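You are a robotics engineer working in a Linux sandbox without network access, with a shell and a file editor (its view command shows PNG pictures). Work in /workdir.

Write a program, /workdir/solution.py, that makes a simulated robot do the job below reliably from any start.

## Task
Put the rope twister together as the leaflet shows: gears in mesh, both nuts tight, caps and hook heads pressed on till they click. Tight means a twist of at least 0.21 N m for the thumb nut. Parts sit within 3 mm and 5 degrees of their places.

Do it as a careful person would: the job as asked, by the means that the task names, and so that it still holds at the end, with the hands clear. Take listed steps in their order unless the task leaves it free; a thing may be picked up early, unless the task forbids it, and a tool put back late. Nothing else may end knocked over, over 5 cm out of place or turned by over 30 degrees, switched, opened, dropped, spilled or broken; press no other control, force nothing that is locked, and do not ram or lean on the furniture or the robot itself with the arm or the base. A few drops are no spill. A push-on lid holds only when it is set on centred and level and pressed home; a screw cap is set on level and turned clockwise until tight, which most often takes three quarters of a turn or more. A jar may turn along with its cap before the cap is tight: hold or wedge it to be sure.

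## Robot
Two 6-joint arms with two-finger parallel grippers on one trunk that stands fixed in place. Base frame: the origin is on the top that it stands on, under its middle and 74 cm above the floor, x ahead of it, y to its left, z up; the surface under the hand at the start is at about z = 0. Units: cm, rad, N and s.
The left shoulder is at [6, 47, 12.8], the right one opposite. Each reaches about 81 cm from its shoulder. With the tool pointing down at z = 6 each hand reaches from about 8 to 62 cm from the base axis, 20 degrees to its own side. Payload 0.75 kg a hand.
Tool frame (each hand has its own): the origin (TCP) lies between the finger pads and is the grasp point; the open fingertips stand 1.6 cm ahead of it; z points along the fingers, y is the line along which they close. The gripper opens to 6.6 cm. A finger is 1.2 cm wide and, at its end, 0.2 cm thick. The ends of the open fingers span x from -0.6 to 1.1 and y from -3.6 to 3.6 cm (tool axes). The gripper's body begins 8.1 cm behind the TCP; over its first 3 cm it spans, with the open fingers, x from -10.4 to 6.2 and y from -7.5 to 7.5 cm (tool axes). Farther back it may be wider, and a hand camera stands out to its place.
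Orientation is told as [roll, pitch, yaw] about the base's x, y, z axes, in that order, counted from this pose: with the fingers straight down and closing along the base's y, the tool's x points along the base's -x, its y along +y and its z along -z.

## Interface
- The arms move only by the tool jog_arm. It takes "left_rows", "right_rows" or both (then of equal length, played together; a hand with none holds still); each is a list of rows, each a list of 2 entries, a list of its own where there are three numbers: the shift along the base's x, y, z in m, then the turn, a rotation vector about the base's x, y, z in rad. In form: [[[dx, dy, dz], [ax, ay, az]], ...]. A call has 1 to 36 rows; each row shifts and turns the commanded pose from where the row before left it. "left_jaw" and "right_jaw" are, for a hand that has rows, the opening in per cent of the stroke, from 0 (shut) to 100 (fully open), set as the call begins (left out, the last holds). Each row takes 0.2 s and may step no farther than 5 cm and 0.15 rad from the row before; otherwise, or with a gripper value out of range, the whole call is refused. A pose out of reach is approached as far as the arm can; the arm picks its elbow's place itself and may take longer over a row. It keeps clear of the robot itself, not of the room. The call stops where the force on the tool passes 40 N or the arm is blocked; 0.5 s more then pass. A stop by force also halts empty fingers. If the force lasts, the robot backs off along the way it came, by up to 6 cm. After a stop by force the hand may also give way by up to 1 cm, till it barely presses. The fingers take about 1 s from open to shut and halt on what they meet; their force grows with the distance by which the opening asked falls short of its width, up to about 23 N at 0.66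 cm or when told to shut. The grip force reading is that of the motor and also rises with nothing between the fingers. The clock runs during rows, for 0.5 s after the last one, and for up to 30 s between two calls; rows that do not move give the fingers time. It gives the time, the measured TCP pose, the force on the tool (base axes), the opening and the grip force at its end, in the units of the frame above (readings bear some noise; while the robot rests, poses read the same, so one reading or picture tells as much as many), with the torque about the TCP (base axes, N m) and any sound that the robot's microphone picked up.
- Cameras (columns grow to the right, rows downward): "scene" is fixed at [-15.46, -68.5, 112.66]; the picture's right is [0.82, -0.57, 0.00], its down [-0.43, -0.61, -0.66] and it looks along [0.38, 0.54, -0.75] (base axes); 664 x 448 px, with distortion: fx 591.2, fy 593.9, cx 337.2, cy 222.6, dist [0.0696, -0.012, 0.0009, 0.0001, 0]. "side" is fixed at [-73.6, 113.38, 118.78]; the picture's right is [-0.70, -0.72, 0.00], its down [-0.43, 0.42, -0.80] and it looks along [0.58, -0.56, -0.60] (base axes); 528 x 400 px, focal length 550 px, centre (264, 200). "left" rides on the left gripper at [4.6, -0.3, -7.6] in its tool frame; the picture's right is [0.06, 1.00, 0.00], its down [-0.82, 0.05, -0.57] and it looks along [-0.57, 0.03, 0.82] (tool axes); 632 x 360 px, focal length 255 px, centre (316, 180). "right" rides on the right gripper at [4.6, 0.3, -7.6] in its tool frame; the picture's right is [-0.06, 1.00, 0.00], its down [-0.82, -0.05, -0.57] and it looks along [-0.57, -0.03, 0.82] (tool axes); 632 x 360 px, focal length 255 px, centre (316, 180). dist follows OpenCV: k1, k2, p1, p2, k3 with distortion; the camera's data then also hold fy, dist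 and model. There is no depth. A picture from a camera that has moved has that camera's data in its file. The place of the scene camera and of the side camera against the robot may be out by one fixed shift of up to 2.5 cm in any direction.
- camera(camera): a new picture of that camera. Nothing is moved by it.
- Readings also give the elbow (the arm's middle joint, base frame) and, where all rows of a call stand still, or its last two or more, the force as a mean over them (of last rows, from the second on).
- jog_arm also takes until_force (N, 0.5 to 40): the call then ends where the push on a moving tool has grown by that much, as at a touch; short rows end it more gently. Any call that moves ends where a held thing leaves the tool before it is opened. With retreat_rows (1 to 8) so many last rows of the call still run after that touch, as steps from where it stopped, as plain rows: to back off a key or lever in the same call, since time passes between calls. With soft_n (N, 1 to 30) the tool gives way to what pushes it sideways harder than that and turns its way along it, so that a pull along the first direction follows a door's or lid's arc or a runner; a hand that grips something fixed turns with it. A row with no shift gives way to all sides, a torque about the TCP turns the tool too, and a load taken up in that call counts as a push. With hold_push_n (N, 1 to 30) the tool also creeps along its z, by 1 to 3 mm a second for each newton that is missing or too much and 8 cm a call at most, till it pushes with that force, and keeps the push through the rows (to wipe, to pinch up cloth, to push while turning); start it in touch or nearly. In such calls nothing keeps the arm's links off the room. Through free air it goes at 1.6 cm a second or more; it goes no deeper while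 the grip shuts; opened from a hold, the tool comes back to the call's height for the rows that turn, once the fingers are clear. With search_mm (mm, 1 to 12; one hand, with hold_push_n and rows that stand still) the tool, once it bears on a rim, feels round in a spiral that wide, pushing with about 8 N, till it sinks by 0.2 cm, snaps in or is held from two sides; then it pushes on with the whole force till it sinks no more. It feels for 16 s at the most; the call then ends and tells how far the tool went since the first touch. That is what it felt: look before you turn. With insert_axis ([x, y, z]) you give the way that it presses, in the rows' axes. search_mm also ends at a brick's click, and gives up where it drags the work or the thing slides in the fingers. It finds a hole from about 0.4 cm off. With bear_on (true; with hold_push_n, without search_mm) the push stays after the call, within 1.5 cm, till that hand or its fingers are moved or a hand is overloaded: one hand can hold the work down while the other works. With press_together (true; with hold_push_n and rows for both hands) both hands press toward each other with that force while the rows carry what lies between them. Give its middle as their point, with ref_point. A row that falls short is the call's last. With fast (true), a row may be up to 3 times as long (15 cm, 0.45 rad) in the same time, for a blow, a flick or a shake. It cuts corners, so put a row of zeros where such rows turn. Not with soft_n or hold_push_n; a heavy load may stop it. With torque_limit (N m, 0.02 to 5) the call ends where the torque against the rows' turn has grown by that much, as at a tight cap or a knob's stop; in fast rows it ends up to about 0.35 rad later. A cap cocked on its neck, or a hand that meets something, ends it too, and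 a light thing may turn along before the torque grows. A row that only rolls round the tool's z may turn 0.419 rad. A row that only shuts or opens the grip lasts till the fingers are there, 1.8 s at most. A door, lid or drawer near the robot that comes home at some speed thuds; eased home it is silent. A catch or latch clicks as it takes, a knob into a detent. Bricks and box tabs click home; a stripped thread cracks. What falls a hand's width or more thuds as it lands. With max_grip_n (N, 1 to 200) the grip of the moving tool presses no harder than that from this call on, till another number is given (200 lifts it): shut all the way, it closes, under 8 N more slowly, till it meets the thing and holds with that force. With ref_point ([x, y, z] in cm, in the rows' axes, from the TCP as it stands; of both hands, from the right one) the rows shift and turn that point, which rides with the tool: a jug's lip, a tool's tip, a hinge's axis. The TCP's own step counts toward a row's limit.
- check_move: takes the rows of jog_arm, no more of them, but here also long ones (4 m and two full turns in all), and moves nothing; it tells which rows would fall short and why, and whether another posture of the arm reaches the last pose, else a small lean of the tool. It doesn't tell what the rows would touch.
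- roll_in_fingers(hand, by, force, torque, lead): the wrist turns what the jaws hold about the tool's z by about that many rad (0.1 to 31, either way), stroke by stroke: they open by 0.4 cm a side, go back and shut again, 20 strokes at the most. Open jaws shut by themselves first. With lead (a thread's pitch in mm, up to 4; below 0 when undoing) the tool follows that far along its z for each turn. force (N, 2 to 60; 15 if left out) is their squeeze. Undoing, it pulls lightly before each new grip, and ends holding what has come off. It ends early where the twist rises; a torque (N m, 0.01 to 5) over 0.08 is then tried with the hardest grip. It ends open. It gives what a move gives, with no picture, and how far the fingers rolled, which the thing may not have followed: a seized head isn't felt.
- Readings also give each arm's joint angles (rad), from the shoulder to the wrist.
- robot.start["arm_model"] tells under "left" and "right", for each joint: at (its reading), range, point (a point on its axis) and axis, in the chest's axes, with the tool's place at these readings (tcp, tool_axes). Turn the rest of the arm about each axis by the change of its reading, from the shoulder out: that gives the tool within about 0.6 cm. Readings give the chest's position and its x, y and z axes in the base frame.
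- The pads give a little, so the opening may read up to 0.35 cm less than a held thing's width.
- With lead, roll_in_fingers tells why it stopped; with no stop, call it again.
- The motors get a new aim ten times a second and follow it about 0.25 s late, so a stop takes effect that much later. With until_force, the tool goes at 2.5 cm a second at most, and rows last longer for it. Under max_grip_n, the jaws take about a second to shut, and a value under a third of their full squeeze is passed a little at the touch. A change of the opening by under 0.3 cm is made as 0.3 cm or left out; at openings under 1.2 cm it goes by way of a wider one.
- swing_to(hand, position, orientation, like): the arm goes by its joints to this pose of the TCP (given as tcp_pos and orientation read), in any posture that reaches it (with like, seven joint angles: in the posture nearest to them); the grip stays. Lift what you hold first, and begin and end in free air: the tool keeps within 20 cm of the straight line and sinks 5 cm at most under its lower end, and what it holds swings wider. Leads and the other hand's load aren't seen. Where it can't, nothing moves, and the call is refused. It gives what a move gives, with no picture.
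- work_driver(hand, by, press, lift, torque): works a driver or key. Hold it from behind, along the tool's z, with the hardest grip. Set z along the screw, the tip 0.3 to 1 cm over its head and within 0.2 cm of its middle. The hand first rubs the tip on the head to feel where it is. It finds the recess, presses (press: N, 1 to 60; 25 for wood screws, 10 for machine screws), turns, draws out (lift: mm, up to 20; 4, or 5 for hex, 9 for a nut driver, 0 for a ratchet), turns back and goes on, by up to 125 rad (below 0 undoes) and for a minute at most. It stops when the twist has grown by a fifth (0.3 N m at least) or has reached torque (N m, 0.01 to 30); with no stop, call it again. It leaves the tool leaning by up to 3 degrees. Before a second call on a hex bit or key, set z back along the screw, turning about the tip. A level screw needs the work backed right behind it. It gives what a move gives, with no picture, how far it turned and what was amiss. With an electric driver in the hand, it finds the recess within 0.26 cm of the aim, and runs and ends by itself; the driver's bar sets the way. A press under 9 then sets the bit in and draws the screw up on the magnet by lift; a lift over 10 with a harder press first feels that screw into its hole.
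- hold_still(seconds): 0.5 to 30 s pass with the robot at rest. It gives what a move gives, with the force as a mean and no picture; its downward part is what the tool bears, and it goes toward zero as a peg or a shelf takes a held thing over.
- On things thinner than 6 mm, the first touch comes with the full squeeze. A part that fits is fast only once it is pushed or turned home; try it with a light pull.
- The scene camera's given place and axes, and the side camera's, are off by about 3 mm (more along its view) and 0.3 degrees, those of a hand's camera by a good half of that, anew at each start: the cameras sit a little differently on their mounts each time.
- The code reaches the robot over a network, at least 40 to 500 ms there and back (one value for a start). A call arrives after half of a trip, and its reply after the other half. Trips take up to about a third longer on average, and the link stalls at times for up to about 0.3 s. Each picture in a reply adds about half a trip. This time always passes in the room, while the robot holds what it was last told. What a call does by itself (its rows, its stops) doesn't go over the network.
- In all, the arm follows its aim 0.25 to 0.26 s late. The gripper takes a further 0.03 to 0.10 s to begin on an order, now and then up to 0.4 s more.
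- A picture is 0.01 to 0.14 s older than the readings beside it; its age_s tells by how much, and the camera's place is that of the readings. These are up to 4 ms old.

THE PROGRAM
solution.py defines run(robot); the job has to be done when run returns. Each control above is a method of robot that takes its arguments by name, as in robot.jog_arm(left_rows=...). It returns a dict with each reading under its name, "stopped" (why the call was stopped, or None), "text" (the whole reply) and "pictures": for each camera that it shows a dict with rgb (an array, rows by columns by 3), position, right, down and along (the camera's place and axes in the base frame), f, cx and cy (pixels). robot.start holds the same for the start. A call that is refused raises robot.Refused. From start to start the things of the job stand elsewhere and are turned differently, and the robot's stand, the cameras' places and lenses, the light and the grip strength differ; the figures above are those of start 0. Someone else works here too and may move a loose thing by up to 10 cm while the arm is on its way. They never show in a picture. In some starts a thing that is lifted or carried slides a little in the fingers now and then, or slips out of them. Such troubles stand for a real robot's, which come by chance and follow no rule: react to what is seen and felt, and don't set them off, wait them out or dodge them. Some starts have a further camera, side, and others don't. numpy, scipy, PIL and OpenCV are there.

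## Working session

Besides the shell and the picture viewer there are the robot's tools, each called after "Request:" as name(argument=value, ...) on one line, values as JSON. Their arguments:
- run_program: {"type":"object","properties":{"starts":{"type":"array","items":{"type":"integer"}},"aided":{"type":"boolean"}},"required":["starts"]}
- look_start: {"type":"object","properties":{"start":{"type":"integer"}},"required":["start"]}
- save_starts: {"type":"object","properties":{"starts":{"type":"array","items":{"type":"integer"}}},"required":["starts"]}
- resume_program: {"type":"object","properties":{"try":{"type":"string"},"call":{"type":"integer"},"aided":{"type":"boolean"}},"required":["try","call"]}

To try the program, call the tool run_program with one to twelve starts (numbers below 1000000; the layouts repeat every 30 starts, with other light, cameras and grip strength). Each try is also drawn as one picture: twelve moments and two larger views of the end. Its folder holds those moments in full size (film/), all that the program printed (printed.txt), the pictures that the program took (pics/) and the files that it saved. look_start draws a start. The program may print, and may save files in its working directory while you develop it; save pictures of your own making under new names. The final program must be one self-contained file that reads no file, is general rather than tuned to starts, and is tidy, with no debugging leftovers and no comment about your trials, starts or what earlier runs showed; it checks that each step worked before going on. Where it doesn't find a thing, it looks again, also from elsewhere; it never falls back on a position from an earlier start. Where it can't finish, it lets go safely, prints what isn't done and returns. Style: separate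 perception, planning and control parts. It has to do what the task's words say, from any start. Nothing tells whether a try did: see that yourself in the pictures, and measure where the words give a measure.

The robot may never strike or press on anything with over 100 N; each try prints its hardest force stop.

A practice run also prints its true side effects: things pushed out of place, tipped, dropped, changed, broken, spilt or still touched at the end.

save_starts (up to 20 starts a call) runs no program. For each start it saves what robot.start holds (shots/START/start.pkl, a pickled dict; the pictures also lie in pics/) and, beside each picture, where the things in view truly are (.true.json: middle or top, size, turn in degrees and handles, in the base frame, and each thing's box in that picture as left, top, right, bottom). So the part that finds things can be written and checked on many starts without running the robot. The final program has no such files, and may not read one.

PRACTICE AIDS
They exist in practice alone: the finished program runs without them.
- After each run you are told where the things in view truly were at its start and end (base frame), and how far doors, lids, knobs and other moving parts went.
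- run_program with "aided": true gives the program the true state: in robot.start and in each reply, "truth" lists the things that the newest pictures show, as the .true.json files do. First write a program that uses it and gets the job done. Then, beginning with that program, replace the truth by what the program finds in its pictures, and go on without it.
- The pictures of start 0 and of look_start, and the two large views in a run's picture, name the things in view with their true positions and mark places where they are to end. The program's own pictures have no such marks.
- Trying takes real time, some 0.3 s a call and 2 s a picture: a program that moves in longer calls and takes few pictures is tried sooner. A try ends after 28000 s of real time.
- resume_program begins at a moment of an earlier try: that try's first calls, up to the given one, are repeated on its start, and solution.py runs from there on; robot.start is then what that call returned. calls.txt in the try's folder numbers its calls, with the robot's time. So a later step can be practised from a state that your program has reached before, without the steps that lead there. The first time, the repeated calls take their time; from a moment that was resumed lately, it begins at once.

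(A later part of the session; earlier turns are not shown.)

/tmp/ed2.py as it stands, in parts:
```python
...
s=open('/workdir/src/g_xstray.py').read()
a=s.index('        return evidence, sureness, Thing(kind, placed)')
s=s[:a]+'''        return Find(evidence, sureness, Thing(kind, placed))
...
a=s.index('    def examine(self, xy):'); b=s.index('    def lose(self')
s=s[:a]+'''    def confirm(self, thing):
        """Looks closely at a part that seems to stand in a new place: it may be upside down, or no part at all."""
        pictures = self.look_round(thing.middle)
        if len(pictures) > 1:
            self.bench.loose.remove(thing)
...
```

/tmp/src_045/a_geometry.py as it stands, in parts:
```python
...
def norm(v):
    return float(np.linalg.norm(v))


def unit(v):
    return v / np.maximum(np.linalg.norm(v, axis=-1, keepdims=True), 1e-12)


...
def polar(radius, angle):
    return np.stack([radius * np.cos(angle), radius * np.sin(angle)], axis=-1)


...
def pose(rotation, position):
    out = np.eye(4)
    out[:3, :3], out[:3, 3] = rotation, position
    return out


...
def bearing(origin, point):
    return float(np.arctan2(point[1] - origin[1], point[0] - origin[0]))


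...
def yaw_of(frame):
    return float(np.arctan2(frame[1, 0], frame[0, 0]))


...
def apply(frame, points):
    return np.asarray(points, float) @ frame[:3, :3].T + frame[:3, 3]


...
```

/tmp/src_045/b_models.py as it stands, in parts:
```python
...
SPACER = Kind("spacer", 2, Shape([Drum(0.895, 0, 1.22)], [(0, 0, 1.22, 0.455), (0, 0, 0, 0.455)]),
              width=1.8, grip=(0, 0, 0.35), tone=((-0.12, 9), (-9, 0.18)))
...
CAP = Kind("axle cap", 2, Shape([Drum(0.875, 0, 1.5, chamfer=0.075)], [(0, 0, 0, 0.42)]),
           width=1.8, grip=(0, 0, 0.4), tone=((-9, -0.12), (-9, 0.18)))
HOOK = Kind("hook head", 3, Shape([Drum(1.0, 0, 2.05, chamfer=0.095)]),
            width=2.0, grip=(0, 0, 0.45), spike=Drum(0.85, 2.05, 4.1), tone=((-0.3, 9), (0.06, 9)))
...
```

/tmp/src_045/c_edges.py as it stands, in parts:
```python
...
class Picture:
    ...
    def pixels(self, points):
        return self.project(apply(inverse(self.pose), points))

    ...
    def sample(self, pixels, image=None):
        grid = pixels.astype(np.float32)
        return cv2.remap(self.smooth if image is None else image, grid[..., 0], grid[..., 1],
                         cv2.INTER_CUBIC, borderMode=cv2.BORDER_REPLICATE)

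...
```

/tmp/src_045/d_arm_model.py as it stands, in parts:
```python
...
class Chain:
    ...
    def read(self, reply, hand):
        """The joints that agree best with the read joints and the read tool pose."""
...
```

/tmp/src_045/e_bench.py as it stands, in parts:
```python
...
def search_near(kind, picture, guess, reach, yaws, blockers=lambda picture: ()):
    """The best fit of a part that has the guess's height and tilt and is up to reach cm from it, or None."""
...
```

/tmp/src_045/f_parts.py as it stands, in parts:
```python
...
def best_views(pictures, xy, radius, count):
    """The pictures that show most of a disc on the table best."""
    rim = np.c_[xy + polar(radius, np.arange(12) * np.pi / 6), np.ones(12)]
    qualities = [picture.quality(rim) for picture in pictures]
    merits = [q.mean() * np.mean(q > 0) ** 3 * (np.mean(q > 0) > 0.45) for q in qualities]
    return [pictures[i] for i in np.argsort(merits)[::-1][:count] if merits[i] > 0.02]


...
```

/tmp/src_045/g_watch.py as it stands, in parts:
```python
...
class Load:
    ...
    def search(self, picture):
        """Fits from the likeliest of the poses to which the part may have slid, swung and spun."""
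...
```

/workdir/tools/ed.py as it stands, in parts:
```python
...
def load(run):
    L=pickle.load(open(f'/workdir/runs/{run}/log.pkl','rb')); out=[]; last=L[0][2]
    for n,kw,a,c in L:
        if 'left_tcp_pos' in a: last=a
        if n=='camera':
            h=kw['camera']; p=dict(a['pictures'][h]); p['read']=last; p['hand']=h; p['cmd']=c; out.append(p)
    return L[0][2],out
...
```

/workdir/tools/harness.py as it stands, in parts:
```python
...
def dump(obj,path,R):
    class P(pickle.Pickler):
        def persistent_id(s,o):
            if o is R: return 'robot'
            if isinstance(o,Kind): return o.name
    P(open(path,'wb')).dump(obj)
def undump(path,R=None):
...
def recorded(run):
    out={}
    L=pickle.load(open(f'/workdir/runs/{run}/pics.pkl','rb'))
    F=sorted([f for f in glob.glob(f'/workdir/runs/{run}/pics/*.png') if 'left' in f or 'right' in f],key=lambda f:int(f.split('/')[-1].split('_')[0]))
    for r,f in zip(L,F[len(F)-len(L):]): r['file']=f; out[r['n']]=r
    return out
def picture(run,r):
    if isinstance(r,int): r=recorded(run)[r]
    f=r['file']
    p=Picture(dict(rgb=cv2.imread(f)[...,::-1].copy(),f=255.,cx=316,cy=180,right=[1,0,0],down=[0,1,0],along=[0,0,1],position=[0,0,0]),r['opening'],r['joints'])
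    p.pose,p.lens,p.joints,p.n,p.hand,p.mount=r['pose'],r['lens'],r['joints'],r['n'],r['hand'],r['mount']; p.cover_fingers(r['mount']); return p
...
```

View /tmp/v.png

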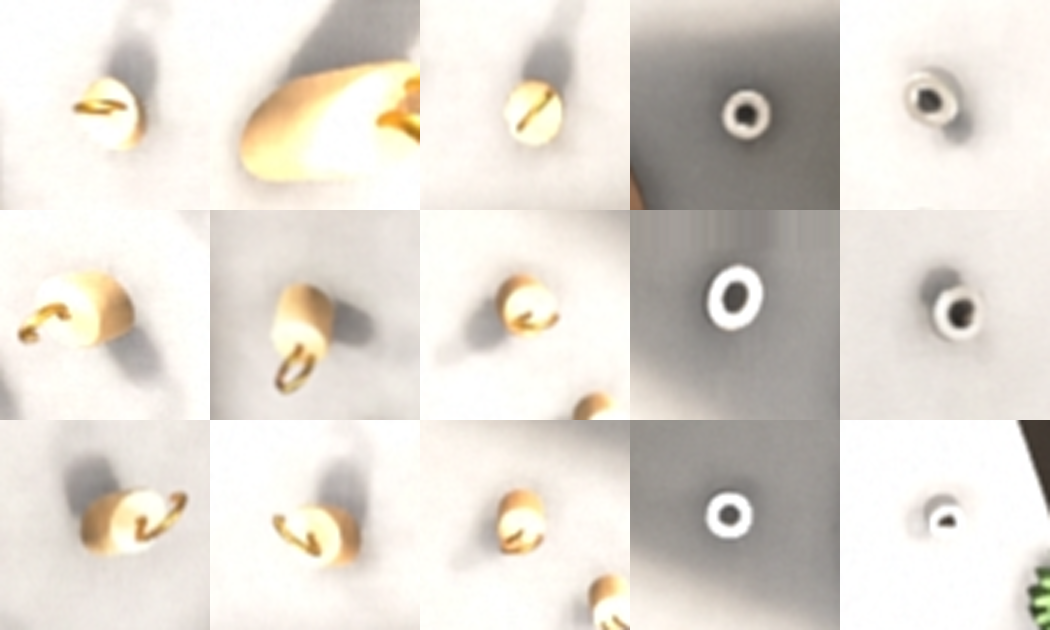

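View /tmp/v2.png

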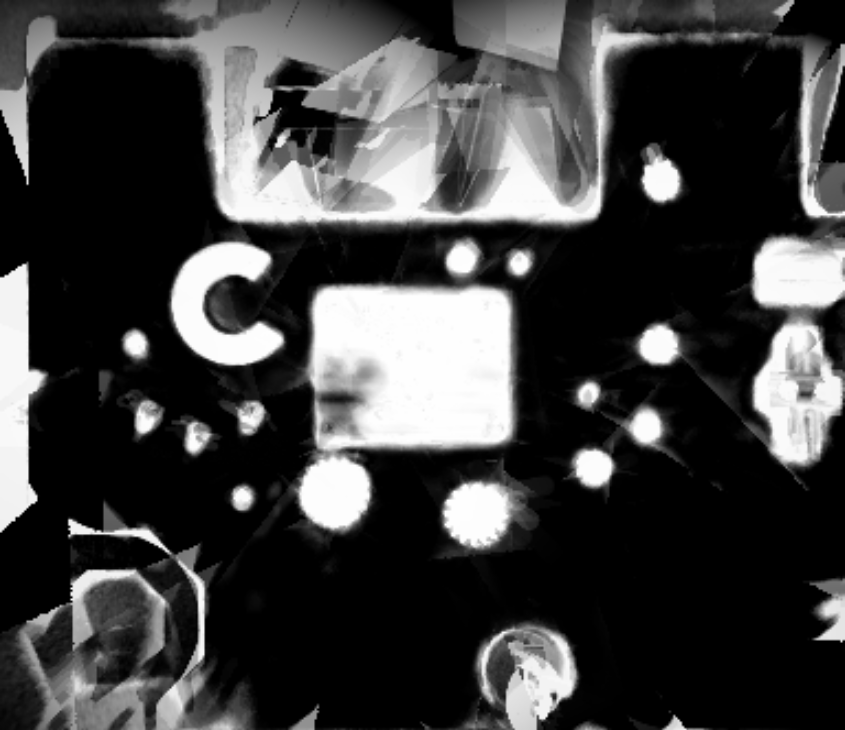

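```bash
cd /workdir; tail -60 runs/047_start325/calls.txt | cut -c1-220; ls runs/047_start325/pics | grep png | tail -30 | tr '\n' ' '
```

```text
1262 2913.0 s jog_arm
1263 2915.2 s jog_arm
1264 2915.3 s camera
1265 2920.4 s jog_arm
1266 2920.5 s camera
1267 2927.8 s jog_arm
1268 2927.9 s camera
1269 2933.2 s jog_arm
1270 2933.4 s camera
1271 2939.7 s jog_arm
1272 2939.8 s camera
1273 2954.4 s jog_arm
1274 2954.6 s camera
1275 2959.6 s jog_arm
1276 2959.8 s camera
1277 2967.1 s jog_arm
1278 2967.2 s camera
1279 2972.3 s jog_arm
1280 2972.5 s camera
1281 2978.5 s jog_arm
1282 2978.7 s camera
1283 2992.5 s jog_arm
1284 2992.6 s camera
1285 2998.0 s jog_arm
1286 2998.1 s camera
1287 3005.5 s jog_arm
1288 3005.7 s camera
1289 3010.8 s jog_arm
1290 3010.9 s camera
1291 3016.0 s jog_arm
1292 3016.1 s camera
1293 3030.6 s jog_arm
1294 3034.4 s jog_arm
1295 3034.6 s camera
1296 3040.9 s jog_arm
1297 3041.1 s camera
1298 3047.9 s jog_arm
1299 3050.5 s jog_arm
1300 3050.6 s camera
1301 3055.7 s jog_arm
1302 3055.9 s camera
1303 3063.3 s jog_arm
1304 3063.4 s camera
1305 3068.6 s jog_arm
1306 3068.8 s camera
1307 3075.1 s jog_arm
1308 3075.3 s camera
1309 3113.2 s jog_arm
1310 3118.7 s jog_arm
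1311 3118.8 s camera
1312 3120.2 s jog_arm
1313 3121.5 s jog_arm
1314 3123.4 s jog_arm
1315 3125.3 s jog_arm
1316 3128.6 s jog_arm
1317 3129.9 s jog_arm
1318 3131.1 s jog_arm
1319 3132.0 s jog_arm
1320 3133.9 s jog_arm
1321 3138.9 s jog_arm
929_left.png 932_right.png 934_right.png 936_right.png 938_right.png 940_right.png 942_right.png 944_right.png 947_left.png 949_left.png 951_left.png 953_left.png 955_left.png 957_left.png 959_left.png 962_left.png 964_left.png 967_right.png 969_right.png 971_right.png 973_right.png 981_left.png 983_left.png 985_left.png 987_left.png 989_left.png 992_right.png 994_right.png 996_right.png 998_right.png 
```

```bash
cd /workdir; cat src/h_plan.py
```

```text
# ======================================================================================
# Planning
# ======================================================================================

GRIP_CENTRE = np.array([0.3, 0.0, 1.63])
# Each section of a finger has its z, its thickness, and the x of its back and its front, with a margin near its root.
FINGER_SECTIONS = np.array([[-4.3, 4.2, -2.9, 2.9], [-3.1, 2.45, -2.0, 1.85], [-1.8, 1.85, -1.5, 1.55],
                            [0.0, 0.95, -0.7, 1.15], [1.63, 0.2, -0.2, 1.0]])
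HEADINGS = np.arange(24) * np.pi / 12
LEANS = (0.0, 0.2, -0.2, 0.35, -0.35, 0.5, -0.5, 0.62, -0.62, 0.75)
OPENING_MARGIN, NARROW_MARGIN, RELEASE_MARGIN = 1.6, 0.8, 0.7
CRUISING_HEIGHTS, DROOP, ELBOW_ROOM = (7.5, 10.5, 14.0), 0.25, 3.0
OPEN_AIR = {"left": (26, 24), "right": (26, -14)}

# A view is the camera's distance and the hand's lean, spin and sideways lean; on the table, a spot comes first.
BASE_VIEWS = {
    "left": [(25, 0.45, 2.2), (22, 0.1, 1.5, 0.2), (21, 0, 0.7, -0.25), (19, 0, 0.6), (25, -0.2, 0),
             (21, 0.3, -0.3, 0.3), (19, 0, -0.6), (22, 0, -1.3), (24, 0.4, -2, -0.2)],
    "right": [(32, 0.3, 0), (26, 0.5, 0.4, 0.2), (28, 0.8, 1.6), (22, 0.7, 0), (26, 0.6, -0.9, -0.2), (27, 0.9, -2.2)]}
CLOSE_VIEWS = [(23, 0.0, 0.0), (23, 0.25, 2.3), (23, 0.1, -1.4, -0.2), (23, 0.5, 0.7, 0.3), (23, 0.6, -2.3)]
VIEWS_ROUND_BASE = [((0, 2), 31, 0, 0), ((0, -8), 32, 0.4, -2.4)]
TABLE_VIEWS = {
    "left": [((16, 10), 34, 0.4, -2.5), ((10, 29), 32, 0, -2.5), ((24, 44), 34, 0.1, -2.5), ((42, 40), 34, 0.35, -2.5),
             ((38, 42), 32, -0.2, 0), ((20, 22), 32, -0.2, 0), ((46, 16), 34, 0.3, 0)],
    "right": [((14, -8), 34, 0.4, -2.5), ((30, -12), 34, 0.4, -2.5), ((42, -6), 34, 0.7, -2.5),
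              ((50, -17), 34, 0.6, -2.5), ((56, -14), 34, 0.3, 0), ((60, -3), 36, 0.5, 0), ((34, -12), 32, 0, 0)]}


@dataclass(frozen=True, eq=False)
class Seat:
    """A part's place on the base, with the heights of its foot over the base's top: when it is
    home, when it meets its pin, and when it has slid on as far as it goes without force."""
    kind: Kind
    place: np.ndarray
    home: float
    entry: float
    rest: float


CENTRE = np.zeros(2)
SEATS = (Seat(CENTRE_GEAR, CENTRE, 0.0, AXLE_HEIGHT, 0.0),
         *(Seat(SMALL_GEAR, pin, 0.0, PIN_HEIGHT, 0.0) for pin in SHORT_PINS),
         Seat(CRANK_GEAR, CRANK_AXLE, 0.0, AXLE_HEIGHT, 0.0),
         *(Seat(SPACER, stud, 0.0, STUD_HEIGHT, 0.0) for stud in STUDS),
         Seat(HORSESHOE, CENTRE, 1.3, SMALL_GEAR.top, 1.3),
         *(Seat(NUT, stud, 2.3, STUD_HEIGHT, 3.0) for stud in STUDS),
         *(Seat(CAP, axle, 3.5, AXLE_HEIGHT, 3.9) for axle in (CENTRE, CRANK_AXLE)),
         *(Seat(HOOK, pin, 2.75, SMALL_GEAR.top, 3.3) for pin in SHORT_PINS))


def seat_pose(seat, bench, yaw=0.0):
    return upright(*apply(bench.base, [*seat.place, seat.home]), yaw)


def open_seats(bench):
    return [seat for seat in SEATS
            if not (bench.fitted and Thing(seat.kind, seat_pose(seat, bench)).is_among(bench.fitted))]


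def hand_pose(position, heading, lean=0.0, spin=0.0, aside=0.0):
    """The fingers point down, lean out along the heading and aside of it, and are spun about their axis."""
    return pose(turn(UP * heading) @ turn([aside, -lean, 0]) @ turn(UP * spin) @ FINGERS_DOWN, position)


PARKS = {"left": hand_pose([28, 40, 22], -0.2), "right": hand_pose([30, -36, 22], 0.4)}
FINGER_VIEWS = {"left": hand_pose([24, 24, 22], -0.9), "right": hand_pose([24, -12, 22], 1.0)}
BASE_SEARCH = [(33, 15, 0), (34, 26, 0), (34, 4, 0), (22, 20, 0), (22, 6, 0)]


def viewpoint(arm, target, distance, lean, spin, aside=0.0):
    """The tool's pose from which the camera has the target in the free upper part of its picture."""
    mount = arm.calibration.mount()
    rotation = hand_pose(np.zeros(3), bearing(arm.chain.shoulder, target), lean, spin, aside)[:3, :3]
    return pose(rotation, target - rotation @ apply(mount, distance * unit(np.array([0, -0.2, 1]))))


def hold_at(point, spin, lean=0.0, centre=GRIP_CENTRE):
    """The tool's pose, in a part's frame, that has its fingertips at a point of the part."""
    rotation = hand_pose(np.zeros(3), spin, lean)[:3, :3]
    return pose(rotation, point + UP * 0.5 * abs(np.sin(lean)) - rotation @ centre)


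def hold_of(kind, spin, lean=0.0):
    """A nut is held on the axis of the wrist, so that the wrist can turn it."""
    return hold_at(kind.grip, spin, lean, GRIP_CENTRE * (kind is not NUT, 1, 1))


def spins_of(kind):
    """The headings of the hand, in a part's frame, at which the fingers can close on it."""
    if kind is CRANK_GEAR:
        return np.array([0, -0.25, 0.25, np.pi, np.pi - 0.25, np.pi + 0.25])
    if kind is NUT:
        return np.pi / 2 + np.arange(10) * np.pi / 5
    return np.array([-np.pi / 2, np.pi / 2]) if kind is HORSESHOE else HEADINGS


@lru_cache(maxsize=None)
def hand_points(opening):
    """Points on the outside of the fingers and the gripper's body, in the tool's frame."""
    sections = [[np.interp(z, FINGER_SECTIONS[:, 0], column) for column in FINGER_SECTIONS.T]
                for z in np.linspace(*FINGER_SECTIONS[[0, -1], 0], 10)]
    finger = np.array([[x, y, z] for z, thickness, back, front in sections
                       for x in np.linspace(back, front, int(front - back) + 2)
                       for y in np.linspace(0.15 * thickness, thickness, int(thickness) + 2)])
    body = [[x, y, z] for z in (-8.1, -13) for x, reach in ((-10.4, 2.5), (-7, 2.5), (-3, 7.5), (0, 7.5), (3, 7.5))
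            for y in (-reach, 0, reach)]
    return np.vstack([*on_fingers(finger, opening), body, [[6.2, y, -7.0] for y in (-1.5, 1.5)]])


class Room:
    """How far points are, sideways, from all that stands on the table and is about as high as they are.

    Where it is too tight otherwise, parts that have fallen may be taken to give way by a few cells."""

    HEADROOM = 0.2

    def __init__(self, bench, apart=None, give=0):
        heights = bench.ground.copy()
        things = [(thing.kind.bulk, thing.pose, give * (thing in bench.loose and not thing.stands))
                  for thing in bench.loose + bench.fitted if thing is not apart]
        for shape, placed, trim in [(BASE, bench.base, 0)] + things:
            for solid in shape.solids:
                corners = apply(placed, np.vstack([np.c_[solid.outline, np.full(len(solid.outline), z)]
                                                   for z in (solid.high, solid.low)]))
                cells = np.rint((corners[:, :2] - TableMap.CORNER) / TableMap.CELL * 16).astype(np.int32)[:, ::-1]
                outline = cells[:len(solid.outline)] if tilt_of(placed) < 0.2 else cv2.convexHull(cells.copy())
                mask = cv2.fillPoly(np.zeros(heights.shape, np.uint8), [np.ascontiguousarray(outline)], 1, shift=4)
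                mask = cv2.erode(mask, np.ones((3, 3), np.uint8), iterations=trim)
                heights = np.maximum(heights, mask * round(corners[:, 2].max(), 1))
        self.levels = np.unique(heights)
        taken = [(heights > level).astype(np.uint8) for level in self.levels]
        self.fields = np.array([np.clip(TableMap.CELL * signed_distance(mask), -9, 9) for mask in taken])

    def at(self, points):
        level = np.searchsorted(self.levels, points[..., 2] - self.HEADROOM, side="right") - 1
        return self.fields[(np.maximum(level, 0), *TableMap.cells(points[..., :2]))]

    def around(self, tool, opening):
        """The least room that the hand has at a pose; its body and its fingers also have to stay off the table."""
        points = apply(tool, hand_points(round(opening, 1)))
        return min(self.at(points).min(), points[-32:, 2].min() - 1.5, 10 * points[:, 2].min() + 1)


def body_gap(arm, tool):
    """How far the hand's carriage and bracket stay from the ball round the arm's foot that the robot keeps clear."""
    points = [[x, y, -4.3] for x in (-2.5, 2.5) for y in np.linspace(-6.3, 6.3, 7)] + [[-14.0, 0.0, -9.5]]
    return np.linalg.norm(apply(tool, points) - (*arm.calibration.footing(), 4.7), axis=1).min() - 12.1


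def strain(arm, tool, room, opening, roll=0.0):
    """How awkward a pose is for an arm that wants its wrist near a roll; infinite if it is impossible."""
    joints = arm.calibration.rough_solve(tool)
    stretch = arm.calibration.stretch(raised(tool, 6))
    space = -1 if joints is None or stretch > 0.985 else room.around(tool, opening)
    if stretch < 0.55:
        space = min(space, 2 * body_gap(arm, tool))
    if space < 0.1:
        return np.inf
    return (2.5 * max(1.3 - space, 0) ** 2 + 20 * max(stretch - 0.93, 0) + 10 * max(0.25 - abs(joints[4]), 0)
            + 0.06 * abs(joints[5] - roll))


def resting(kind, hold, released=False):
    """The pose in which a held part can be set down: as upright as the hand's lean allows, or else on its side.

    Released, it settles onto its foot or its side."""
    tilt = max(tilt_of(-hold) - (0.63 if hold[2, 0] > 0.3 else 0.76), 0)
    settled = np.pi / 2 * (tilt > kind.steadiness)
    tilt = settled if released else max(tilt, settled)
    return kind.shape.grounded(turn(tilt * unit(np.cross(UP, hold[:3, 2]))))


@lru_cache(maxsize=None)
def pinches(kind):
    """Holds, with their widths and costs, for a part in any posture: across its waist, or end to end."""
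    waist = np.r_[kind.grip[:2], (kind.grip[2] + kind.end) / 2 - 0.15]
    holds = [(upright(0, 0, 0, along) @ hand_pose(waist, spin, lean), depth, kind.width, abs(along) + 0.5 * abs(lean))
             for along, spin, lean, depth in product((0, 0.4, -0.4, 0.8, -0.8) if kind is HORSESHOE else (0,),
                                                     HEADINGS if kind is CRANK_GEAR else spins_of(kind),
                                                     np.arange(-21, 22) * np.pi / 24, (0.3, 0.7))]
    if kind in (SPACER, NUT, CAP):
        holds += [(hand_pose(UP * kind.end / 2, spin, aside=aside), depth, kind.end, 1.0)
                  for spin, aside, depth in product(HEADINGS, (-np.pi / 2, np.pi / 2), (0.3, -0.35))]
    found = []
    for middle, depth, width, cost in holds:
        hold = middle @ upright(*(UP * depth - GRIP_CENTRE))
        rest = resting(kind, hold)
        if tilt_of(rest) < 2 and apply(rest @ hold, hand_points(width))[:, 2].min() > 0.1:
            found.append((hold, width, cost + 2 * tilt_of(rest) + 0.7 - depth))
    return found


@dataclass(eq=False)
class Grasp:
    """A way to pick a part up. With a spot, the part is only brought there, to be picked up again."""
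    thing: Thing
    arm: "Arm"
    hold: np.ndarray
    width: float
    opening: float
    cost: float
    spot: np.ndarray = None

    @property
    def tool(self):
        return self.thing.pose @ self.hold

    @property
    def depth(self):
        """How far the fingers come down from a little above the part."""
        return self.thing.top + 1.0 - apply(self.tool, hand_points(self.opening))[:, 2].min()

    @property
    def grazes(self):
        """Whether the hand would meet the part on its way down."""
        points = apply(self.tool, hand_points(self.opening)) + np.arange(0, self.depth, 0.4)[:, None, None] * UP
        return self.thing.kind.bulk.contains(apply(inverse(self.thing.pose), points.reshape(-1, 3)), 0.1)


def holds_for(thing, leans):
    """The holds that suit a part as it lies, with their widths and costs."""
    kind = thing.kind
    if thing.stands:
        return [(hold_of(kind, spin, lean), kind.width,
                 abs(lean) + 0.3 * (lean < 0) + 2.0 * (kind is CRANK_GEAR and np.cos(spin) < 0))
                for lean in leans for spin in spins_of(kind)]
    return [(hold, width, cost + 0.5 * tilt) for hold, width, cost in pinches(kind)
            if (tilt := tilt_of(-thing.pose @ hold)) < 0.85]


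def grasps(thing, arm, room, leans):
    """The ways in which an arm can pick a part up, best first; the fingers open less only where they have to."""
    found = []
    for hold, width, cost in holds_for(thing, leans):
        for margin, risk in ((OPENING_MARGIN, 0.0), (NARROW_MARGIN, 2.5)):
            grasp = Grasp(thing, arm, hold, width, width + margin, cost + risk)
            grasp.cost += strain(arm, grasp.tool, room, grasp.opening)
            if np.isfinite(grasp.cost) and (thing.stands or not grasp.grazes):
                found.append(grasp)
                break
    return sorted(found, key=lambda grasp: grasp.cost)


def plan_spot(kind, arm, hold, start, fitter, bench, room):
    """The cost and the pose of a free place where an arm can set a part down for the fitting arm."""
    hand, settled = resting(kind, hold) @ hold, resting(kind, hold, released=True)
    xy = TableMap.XY[::4, ::4].reshape(-1, 2)
    space = room.at(np.c_[xy, np.zeros(len(xy))]) - kind.shape.radius - tilt_of(settled)
    away = np.linalg.norm(xy - fitter.chain.shoulder[:2], axis=1)
    own = np.linalg.norm(xy - arm.chain.shoulder[:2], axis=1) - arm.chain.hand_length * np.sin(tilt_of(-hand))
    costs = (0.3 * np.maximum(3.5 - space, 0) ** 2 + 0.015 * np.linalg.norm(xy - start, axis=1)
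             + 0.015 * np.linalg.norm(xy - bench.base[:2, 3], axis=1) + 0.1 * np.maximum(np.maximum(away, own) - 50, 0))
    costs[(space < 1.4) | (away > 54.5) | (own > 55) | (away < 22) | ~bench.bare[TableMap.cells(xy)]] = np.inf
    for i in np.argsort(costs)[:min(np.isfinite(costs).sum(), 40)]:
        places = [upright(*xy[i], 0, yaw) for yaw in bearing(arm.chain.shoulder, xy[i]) - heading_of(hand) + HEADINGS]
        strains = [strain(arm, place @ hand, room, kind.width + OPENING_MARGIN) for place in places]
        for j in np.argsort(strains)[:4]:
            onward = grasps(Thing(kind, places[j] @ settled), fitter, room, (0.0,)) if strains[j] < 1.5 else []
            if onward and onward[0].cost < 1.5 + tilt_of(settled):
                return costs[i] + strains[j] + onward[0].cost, places[j]
    return np.inf, None


def plan_grasp(seat, thing, fitter, helper, bench, shunned, give):
    """The best way to get a part to its seat, or None. Shunned are the hand's poses that did not work."""
    room, best = Room(bench, thing, give), None

    def fresh(options):
        return [option for option in options if not any(
            norm(difference(option.tool, tool) * (1, 1, 1, 4, 4, 2)) < 1 for tool in shunned)]
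    if thing.stands and thing.kind is seat.kind:
        best = next((option for option in fresh(grasps(thing, fitter, room, (0.0,)))
                     if plan_seating(seat, option.hold, fitter, bench, room) is not None), None)
    if best and best.cost < 1.2:
        return best
    tried = set()
    for option in sorted(fresh(grasps(thing, helper, room, LEANS) + grasps(thing, fitter, room, LEANS)),
                         key=lambda grasp: grasp.cost):
        manner = option.arm, *np.round(option.hold[2, :3], 2)
        if manner not in tried and (best is None or option.cost + 1 < best.cost):
            cost, spot = plan_spot(thing.kind, option.arm, option.hold, thing.xy, fitter, bench, room)
            if spot is not None and (best is None or option.cost + cost + 1 < best.cost):
                best = replace(option, cost=option.cost + cost + 1, spot=spot)
        tried.add(manner)
    return best


def plan_next(seat, fitter, helper, bench, shunned):
    """The next grasp on the way to filling a seat, or None.

    Parts that have fallen come first, the highest first. If the wanted part is hemmed in, a neighbour has to go."""
    def options(things, give=0):
        return filter(None, (plan_grasp(seat, thing, fitter, helper, bench, shunned, give) for thing in things))

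    fallen = sorted((thing for thing in bench.loose if not thing.stands), key=lambda thing: -thing.middle[2])
    wanted = [thing for thing in bench.loose if thing.kind is seat.kind]
    gaps = {other: min(thing.gap(other) for thing in wanted) for other in bench.loose if wanted and other not in wanted}
    neighbours = [other for other in sorted(gaps, key=gaps.get) if gaps[other] < ELBOW_ROOM]
    return (next(options(fallen), None)
            or min(options(thing for thing in wanted if thing.stands), key=lambda grasp: grasp.cost, default=None)
            or next((grasp for give in range(4) for grasp in options(wanted * bool(give) + neighbours, give)), None))


def plan_escape(thing, arm, room):
    """The shift that gets a part out from under the rim of an arm's foot before it is lifted."""
    outline = apply(thing.pose, [(*xy, 0) for solid in thing.kind.shape.solids for xy in solid.outline])
    away = outline[:, :2] - arm.calibration.footing()
    nearest = away[np.argmin(np.linalg.norm(away, axis=1))]
    if norm(nearest) > FOOT_RIM:
        return np.zeros(3)
    shifts = [np.r_[polar((FOOT_RIM + 0.5 - norm(nearest)) / np.cos(aside), bearing((0, 0), nearest) + aside), 0]
              for aside in (0, 0.4, -0.4, 0.8, -0.8)]
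    return max(shifts, key=lambda shift: min(room.at(outline + shift).min(), 0.5))


def seat_yaws(seat, bench):
    """The yaws at which a part may go onto its seat: in mesh, and with the crank out of the way."""
    kind, along = seat.kind, yaw_of(bench.base)
    if kind is HORSESHOE:
        return [along + np.pi]
    if not kind.teeth or kind is CENTRE_GEAR:
        return HEADINGS
    centre_gear = bench.fitted_one(CENTRE_GEAR)
    towards = bearing(centre_gear.xy, apply(bench.base, [*seat.place, 0]))
    rolled = CENTRE_GEAR.teeth / kind.teeth * (yaw_of(centre_gear.pose) - towards)
    yaws = towards + np.pi - rolled + (np.arange(kind.teeth) + 0.5) * 2 * np.pi / kind.teeth
    return yaws[np.abs(wrap(yaws - along)) < 0.45] if kind is CRANK_GEAR else yaws


def plan_seating(seat, hold, arm, bench, room):
    """The pose on its seat for a part that is held in this way, or None."""
    targets = [seat_pose(seat, bench, yaw) for yaw in seat_yaws(seat, bench)]
    roll = 2.5 if seat.kind is NUT else 0.0
    opening = seat.kind.width + RELEASE_MARGIN
    strains = [strain(arm, raised(target, 0.3) @ hold, room, opening, roll) for target in targets]
    return targets[np.argmin(strains)] if np.isfinite(min(strains)) else None


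def plan_hover(seat, height, arm, bench, room, opening, headings=HEADINGS, roll=0.0):
    """The easiest upright pose of the hand with its fingertips at a height over a part's foot when it is home."""
    tools = [seat_pose(seat, bench) @ hold_at(UP * height, heading) for heading in headings]
    return min(tools, key=lambda tool: strain(arm, tool, room, opening, roll))


def pulled_in(arm, tool):
    """A pose, moved towards the arm's shoulder as far as is needed to reach it."""
    step = upright(*polar(0.5, bearing(tool[:3, 3], arm.chain.shoulder)))
    for _ in range(60):
        if arm.calibration.stretch(tool) < 0.985:
            break
        tool = step @ tool
    return tool


def plan_route(arm, goal, room):
    """The poses that lead to a goal over all that stands on the table, with what the hand holds."""
    points, shoulder = hand_points(round(arm.opening, 1)), arm.chain.shoulder
    if arm.load:
        radius = arm.load.kind.shape.radius
        rim = np.c_[polar(radius, HEADINGS), np.full(len(HEADINGS), -DROOP * radius)]
        points = np.vstack([points, apply(arm.load.pose, np.vstack([rim, UP * arm.load.kind.top]))])

    def lifted(tool, height):
        return pulled_in(arm, raised(tool, max(height - apply(tool, points)[:, 2].min(), 0)))

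    def swung(tool):
        swing = bearing(shoulder, OPEN_AIR[arm.hand]) - bearing(shoulder, tool[:3, 3])
        return pose(turn(UP * swing) @ tool[:3, :3], (*OPEN_AIR[arm.hand], tool[2, 3]))

    def clearance(route):
        corners = [arm.calibration.solve(tool) for tool in route]
        if any(joints is None for joints in corners):
            return -np.inf
        tools = [arm.calibration.tool(a + share * (b - a))
                 for a, b in zip(corners, corners[1:]) for share in np.linspace(0.05, 0.95, 14)]
        return min(room.at(apply(tool, points) - UP).min() for tool in tools)

    tried = []
    for detour in (False, True):
        for height in CRUISING_HEIGHTS:
            first, last = lifted(arm.tool, height), lifted(goal, height)
            route = [first] + [swung(first), swung(last)] * detour + [last]
            tried.append((clearance(route), route + [goal]))
            if tried[-1][0] > 1.5:
                return tried[-1][1]
    return max(tried, key=lambda trial: trial[0])[1]


def view_poses(arm, views, room):
    poses = [pulled_in(arm, viewpoint(arm, *view)) for view in views]
    return [tool for tool in poses if arm.calibration.solve(tool) is not None and room.around(tool, 6.6) > 1.5]


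def close_poses(arm, point, room):
    """Poses from which an arm's camera sees a point from several sides."""
    return view_poses(arm, [(point, *view) for view in CLOSE_VIEWS], room)


def survey_poses(arm, bench, room, round_number):
    """The poses from which an arm's camera sees its share of the table; they differ from round to round."""
    shift = polar(3.5 * (round_number > 0), 2.4 * round_number)
    views = TABLE_VIEWS[arm.hand]
    if arm.hand == "left":
        views = [(bench.base[:2, 3] + offset, *view) for offset, *view in VIEWS_ROUND_BASE] + views
    return view_poses(arm, [(np.r_[xy + shift, 0], *view) for xy, *view in views], room)
```

```bash
cd /workdir; python3 - <<'EOF'
import glob,json,numpy as np,cv2
fs=sorted((int(f.split('/')[-1].split('_')[0]),f) for f in glob.glob('/workdir/runs/047_start325/pics/*.json'))
fs=[(k,f) for k,f in fs if 'scene' not in f and 'side' not in f]
prev=None
for k,f in fs:
    if k<740: continue
    j=json.load(open(f)); p=np.array(j['position']); a=np.array(j['along'])-0.2*np.array(j['down']); a/=np.linalg.norm(a)
    t=p+a*(1-p[2])/a[2]
    print(k,f.split('_')[-1][0],t[:2].round().astype(int),'%.0f'%np.linalg.norm(t-p),end=' | ')
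T=[]
for k,f in fs[-12:]:
    im=cv2.resize(cv2.imread(f[:-4]+'png'),None,fx=.6,fy=.6,interpolation=cv2.INTER_AREA); cv2.putText(im,str(k),(3,14),0,.5,(0,0,255),1); T.append(im)
cv2.imwrite('/tmp/v.png',np.vstack([np.hstack(T[i:i+3]) for i in range(0,12,3)]))
EOF
```

```text
742 l [38 18] 21 | 753 l [36 16] 21 | 757 r [11 -7] 33 | 759 r [ 26 -10] 33 | 761 r [38 -4] 32 | 763 r [ 46 -15] 33 | 765 r [ 51 -13] 32 | 767 r [56 -2] 35 | 769 r [ 30 -12] 29 | 772 l [31 20] 30 | 774 l [30 10] 31 | 776 l [13 12] 33 | 778 l [ 6 31] 31 | 780 l [21 45] 33 | 782 l [38 41] 33 | 784 l [34 44] 31 | 786 l [17 25] 31 | 788 l [41 20] 32 | 791 l [27 23] 24 | 793 l [25 24] 23 | 795 l [26 22] 24 | 797 l [27 24] 23 | 799 l [26 23] 23 | 802 r [20 11] 22 | 804 r [21 12] 18 | 806 r [19  9] 18 | 808 r [24 24] 21 | 817 l [35 13] 25 | 819 l [35 14] 25 | 821 l [33 11] 26 | 823 l [37 14] 25 | 825 l [34 14] 23 | 828 r [ 13 -13] 33 | 830 r [ 29 -16] 33 | 832 r [42 -9] 34 | 834 r [ 49 -20] 33 | 836 r [ 54 -18] 32 | 838 r [59 -7] 35 | 840 r [ 33 -17] 29 | 843 l [34 15] 29 | 845 l [34  5] 30 | 848 l [16  8] 32 | 850 l [10 26] 31 | 852 l [24 40] 33 | 854 l [40 36] 32 | 856 l [37 38] 31 | 858 l [20 19] 30 | 860 l [43 14] 30 | 863 r [20 11] 22 | 865 r [21 12] 18 | 867 r [20  9] 19 | 869 r [24 24] 20 | 871 r [21 22] 16 | 874 l [33 -6] 22 | 877 l [33 -6] 22 | 879 l [32 -5] 18 | 881 l [ 40 -19] 22 | 883 l [ 38 -15] 17 | 885 l [33 55] 23 | 887 l [33 55] 23 | 889 l [35 55] 24 | 891 l [32 56] 22 | 893 l [34 55] 23 | 895 l [25 -9] 23 | 898 l [ 25 -10] 19 | 900 l [25 -8] 20 | 902 l [ 28 -22] 20 | 904 l [ 30 -19] 18 | 906 l [35 13] 25 | 908 l [34 14] 23 | 910 l [34 12] 25 | 912 l [35 14] 24 | 914 l [33 14] 23 | 921 l [34 13] 25 | 923 l [34 14] 24 | 925 l [34 12] 26 | 927 l [36 14] 24 | 929 l [34 13] 24 | 932 r [15 -6]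 32 | 934 r [31 -9] 32 | 936 r [43 -4] 33 | 938 r [ 51 -15] 32 | 940 r [ 56 -13] 32 | 942 r [60 -2] 34 | 944 r [ 35 -11] 29 | 947 l [35 21] 29 | 949 l [36 10] 30 | 951 l [18 13] 32 | 953 l [12 31] 31 | 955 l [25 46] 32 | 957 l [43 42] 32 | 959 l [38 44] 31 | 962 l [21 26] 31 | 964 l [46 20] 32 | 967 r [20 10] 22 | 969 r [19 12] 22 | 971 r [19 10] 17 | 973 r [23 26] 23 | 981 l [35 14] 25 | 983 l [34 14] 24 | 985 l [34 11] 26 | 987 l [36 14] 24 | 989 l [34 13] 23 | 992 r [ 10 -10] 33 | 994 r [ 25 -13] 33 | 996 r [37 -6] 33 | 998 r [ 45 -17] 33 | 1001 r [ 50 -16] 32 | 1003 r [56 -4] 35 | 1005 r [ 29 -14] 29 | 1008 l [30 18] 29 | 1010 l [31  7] 30 | 1012 l [12 10] 32 | 1014 l [ 6 28] 31 | 1016 l [20 43] 33 | 1018 l [37 39] 32 | 1020 l [33 41] 30 | 1022 l [16 23] 30 | 1024 l [39 17] 30 | 1026 l [26 23] 23 | 1028 l [26 23] 22 | 1030 l [26 23] 23 | 1032 l [25 24] 21 | 1034 l [25 24] 22 | 1037 r [20 11] 22 | 1039 r [21 12] 17 | 1042 r [20  9] 20 | 1044 r [24 20] 16 | 1046 r [22 22] 18 | 1049 l [32 -5] 22 | 1051 l [33 -6] 20 | 1053 l [32 -5] 19 | 1055 l [ 38 -17] 20 | 1057 l [ 39 -16] 18 | 1059 l [33 54] 22 | 1061 l [33 54] 22 | 1063 l [33 54] 22 | 1065 l [32 55] 22 | 1067 l [32 54] 22 | 1070 l [25 -8] 22 | 1072 l [26 -9] 21 | 1074 l [24 -8] 22 | 1076 l [ 26 -19] 15 | 1078 l [ 31 -19] 19 | 1080 l [34 13] 23 | 1082 l [34 14] 23 | 1084 l [33 12] 25 | 1086 l [35 14] 24 | 1088 l [33 14] 23 | 1094 l [34 13] 24 | 1096 l [34 14] 24 | 1099 l [33 12] 25 | 1101 l [36 14] 24 | 1103 l [33 14] 23 | 1106 r [ 15 -11] 31 | 1108 r [ 31 -14] 31 | 1110 r [43 -8] 32 | 1112 r [ 51 -19] 31 | 1114 r [ 56 -18] 31 | 1116 r [60 -8] 33 | 1118 r [ 35 -16] 28 | 1121 l [36 16] 29 | 1123 l [37  7] 30 | 1125 l [19 10] 31 | 1127 l [13 27] 30 | 1129 l [26 42] 32 | 1131 l [43 38] 32 | 1133 l [39 40] 30 | 1135 l [22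 21] 30 | 1137 l [46 15] 31 | 1140 r [21  9] 22 | 1142 r [20 11] 20 | 1144 r [23  9] 24 | 1146 r [24 21] 17 | 1148 r [29 25] 22 | 1152 l [42 20] 22 | 1154 l [42 19] 22 | 1156 l [42 19] 22 | 1158 l [43 20] 22 | 1160 l [43 19] 22 | 1163 r [13 27] 22 | 1165 r [14 24] 21 | 1167 r [19  9] 17 | 1169 r [18 12] 23 | 1171 r [22  9] 22 | 1173 r [23 22] 18 | 1175 r [28 27] 23 | 1178 l [22 55] 22 | 1180 l [22 56] 22 | 1182 l [23 55] 22 | 1185 l [34 -4] 22 | 1187 l [36 -5] 22 | 1189 l [32 -5] 22 | 1191 l [ 41 -17] 20 | 1193 l [ 40 -16] 22 | 1195 l [34 13] 21 | 1197 l [34 14] 22 | 1199 l [33 12] 26 | 1201 l [37 14] 25 | 1203 l [34 13] 24 | 1209 l [35 13] 25 | 1211 l [35 14] 25 | 1213 l [33 11] 26 | 1215 l [37 14] 25 | 1217 l [34 13] 24 | 1221 r [13 -6] 33 | 1223 r [28 -9] 33 | 1225 r [40 -3] 33 | 1227 r [ 48 -14] 33 | 1229 r [ 53 -12] 32 | 1231 r [58  0] 35 | 1233 r [ 32 -10] 29 | 1236 l [32 21] 30 | 1238 l [33 11] 31 | 1240 l [15 14] 33 | 1242 l [ 9 32] 31 | 1244 l [22 46] 33 | 1246 l [40 43] 33 | 1248 l [36 45] 31 | 1250 l [18 26] 31 | 1252 l [43 20] 32 | 1254 l [27 23] 24 | 1256 l [26 23] 23 | 1258 l [26 23] 23 | 1260 l [27 24] 23 | 1262 l [26 23] 22 | 1265 r [20 11] 22 | 1267 r [20 12] 20 | 1269 r [20  9] 18 | 1271 r [23 26] 22 | 1280 l [35 13] 25 | 1282 l [35 14] 26 | 1284 l [33 11] 26 | 1286 l [37 13] 25 | 1288 l [34 13] 24 | 1291 r [ 11 -13] 33 | 1293 r [ 27 -15] 33 | 1295 r [39 -9] 34 | 1297 r [ 47 -20] 33 | 1299 r [ 52 -18] 33 | 1301 r [57 -7] 35 | 1303 r [ 31 -17] 29 | 1306 l [32 15] 30 | 1308 l [33  5] 31 | 1310 l [15  8] 32 | 1312 l [ 9 26] 31 | 1314 l [22 40] 33 | 1316 l [39 37] 32 | 1318 l [35 39] 31 | 1320 l [18 20] 30 | 1322 l [41 15] 30 | 1325 r [20 11] 22 | 1327 r [21 12] 18 | 1329 r [20  9] 21 | 1331 r [24 20] 17 | 1333 r [22 22] 18 | 1336 l [33 55] 23 | 1338 l [33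 55] 23 | 1341 l [34 55] 23 | 1343 l [33 55] 22 | 1345 l [33 55] 22 | 1347 l [35 -4] 22 | 1349 l [35 -5] 22 | 1351 l [33 -5] 22 | 1353 l [ 40 -16] 20 | 1355 l [ 41 -15] 21 | 1357 l [26 -7] 18 | 1359 l [27 -9] 22 | 1361 l [23 -9] 24 | 1363 l [ 25 -18] 14 | 1365 l [ 28 -24] 24 | 1368 r [49 11] 19 | 1370 r [48 11] 21 | 1373 l [35 14] 25 | 1375 l [34 14] 25 | 1377 l [33 11] 26 | 1379 l [37 14] 25 | 1381 l [34 13] 24 | 1385 l [63 34] 20 | 
```

View /tmp/v.png

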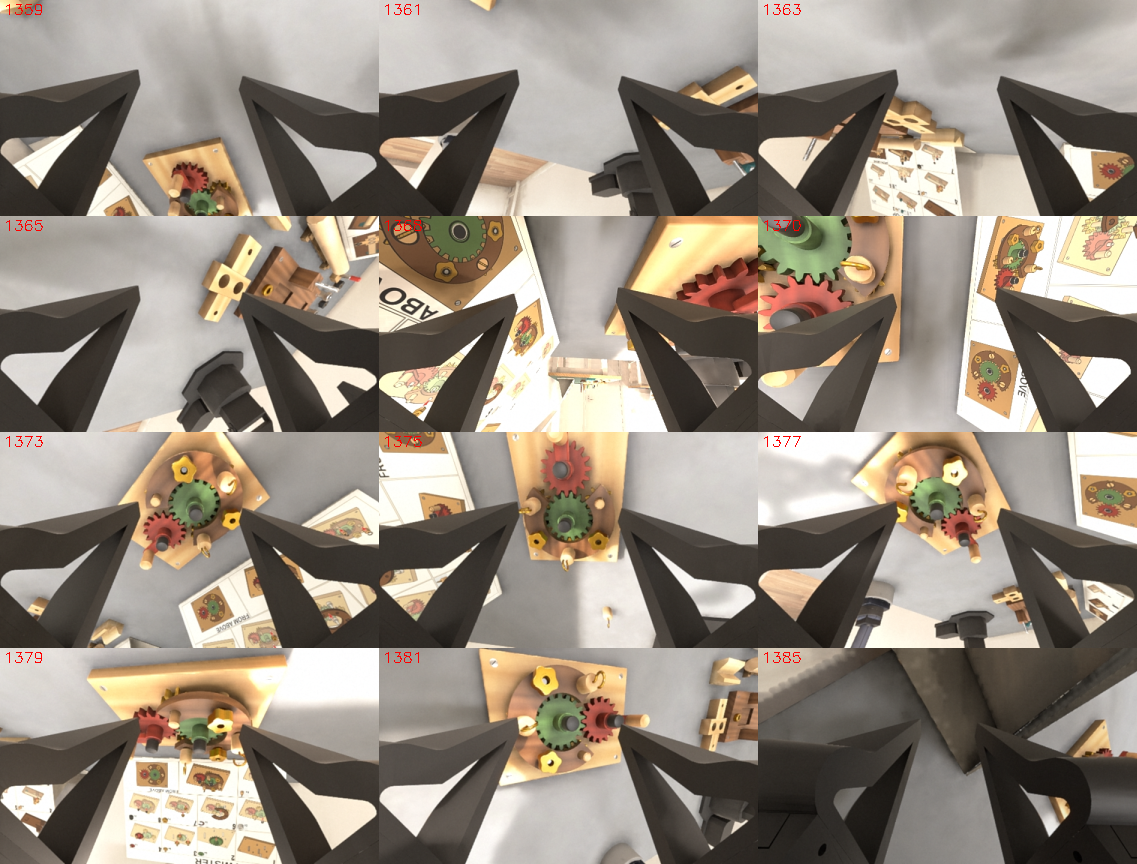

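```bash
cd /workdir; grep -n "WALL_DEPTH\|LEAFLET_\|WORK_SPAN\|TRUNK\|ARM_FOOT\|FOOT_RIM" src/b_models.py; cat > tools/tones.py <<'EOF'
"""Samples of top, side and table colours for spacers, caps and hooks in many surveys, under each hypothesis."""
import sys; sys.path.insert(0,'/workdir/tools')
from harness import *
import multiprocessing as mp
def samples(kind,picture,placed):
    facing=bearing(placed[:2,3],picture.pose[:2,3])-yaw_of(placed); full=np.arange(16)*np.pi/8
    return [np.maximum(picture.sample(picture.pixels(apply(placed,np.c_[polar(r,a),np.full(16,z)]))[None])[0],0)
        for r,a,z in ((.36*kind.width,full,kind.shape.height),(kind.width/2,facing+np.linspace(-1,1,16),kind.shape.height/2),(kind.shape.radius+1.2,full,0))]
def one(f):
    d=f[:-8]; run=d.split('/')[-1]; m=re.search(r'== checkpoint (\d+) prepared',open(f).read())
    if not m or not os.path.exists(d+'/pics.pkl'): return []
    try:
        b=undump('%s/ck/%s.pkl'%(d,m[1])).bench; r=recorded(run); P=[picture(run,r[k]) for k in sorted(r) if k<=int(m[1]) and r[k]['opening']>6 and r[k]['pose'] is not None]
    except Exception as e: print(run,e); return []
    out=[]
    for t in b.loose:
        if t.kind in (SPACER,CAP,HOOK):
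            for i,v in enumerate(best_views(P,t.xy,1.6,3)):
                for k in (SPACER,CAP,HOOK):
                    f=search_near(k,v,t.pose,1.4 if i==0 else .5,[0.],b.blockers)
                    if f: out.append(dict(run=run,xy=t.xy,true=t.kind.name,kind=k.name,i=i,n=v.n,support=f[0].support,s=samples(k,v,f[1]),steep=unit(v.pose[:3,3]-t.pose[:3,3])[2]))
    return out
if __name__=='__main__':
    F=[f for f in sorted(glob.glob('/workdir/runs/0[234]*_start*/log.txt')) if int(f.split('/')[-2][:3])>=29]
    R=sum(mp.Pool(2).map(one,F),[]); pickle.dump(R,open('/tmp/tones.pkl','wb')); print(len(R),len({r['run'] for r in R}))
EOF
time python3 tools/tones.py
```

```text
258:TRUNK, TRUNK_SETBACK = ((5.3, 10.0), (3.2, 99.0)), np.array([6.0, 0.0])
259:ARM_FOOT, FOOT_RIM = ((10.6, 1.5), (6.8, 17.0)), 11.8
260:WORK_SPAN = 42.0
261:LEAFLET_WIDTH, LEAFLET_HEIGHT, LEAFLET_SLOPE = 42.0, 26.5, 2.0
262:NEXT_LEAFLET, WALL_DEPTH = -44.0, 20.0
4044 65
real	1m0.138s
user	1m41.226s
sys	0m1.668s
```

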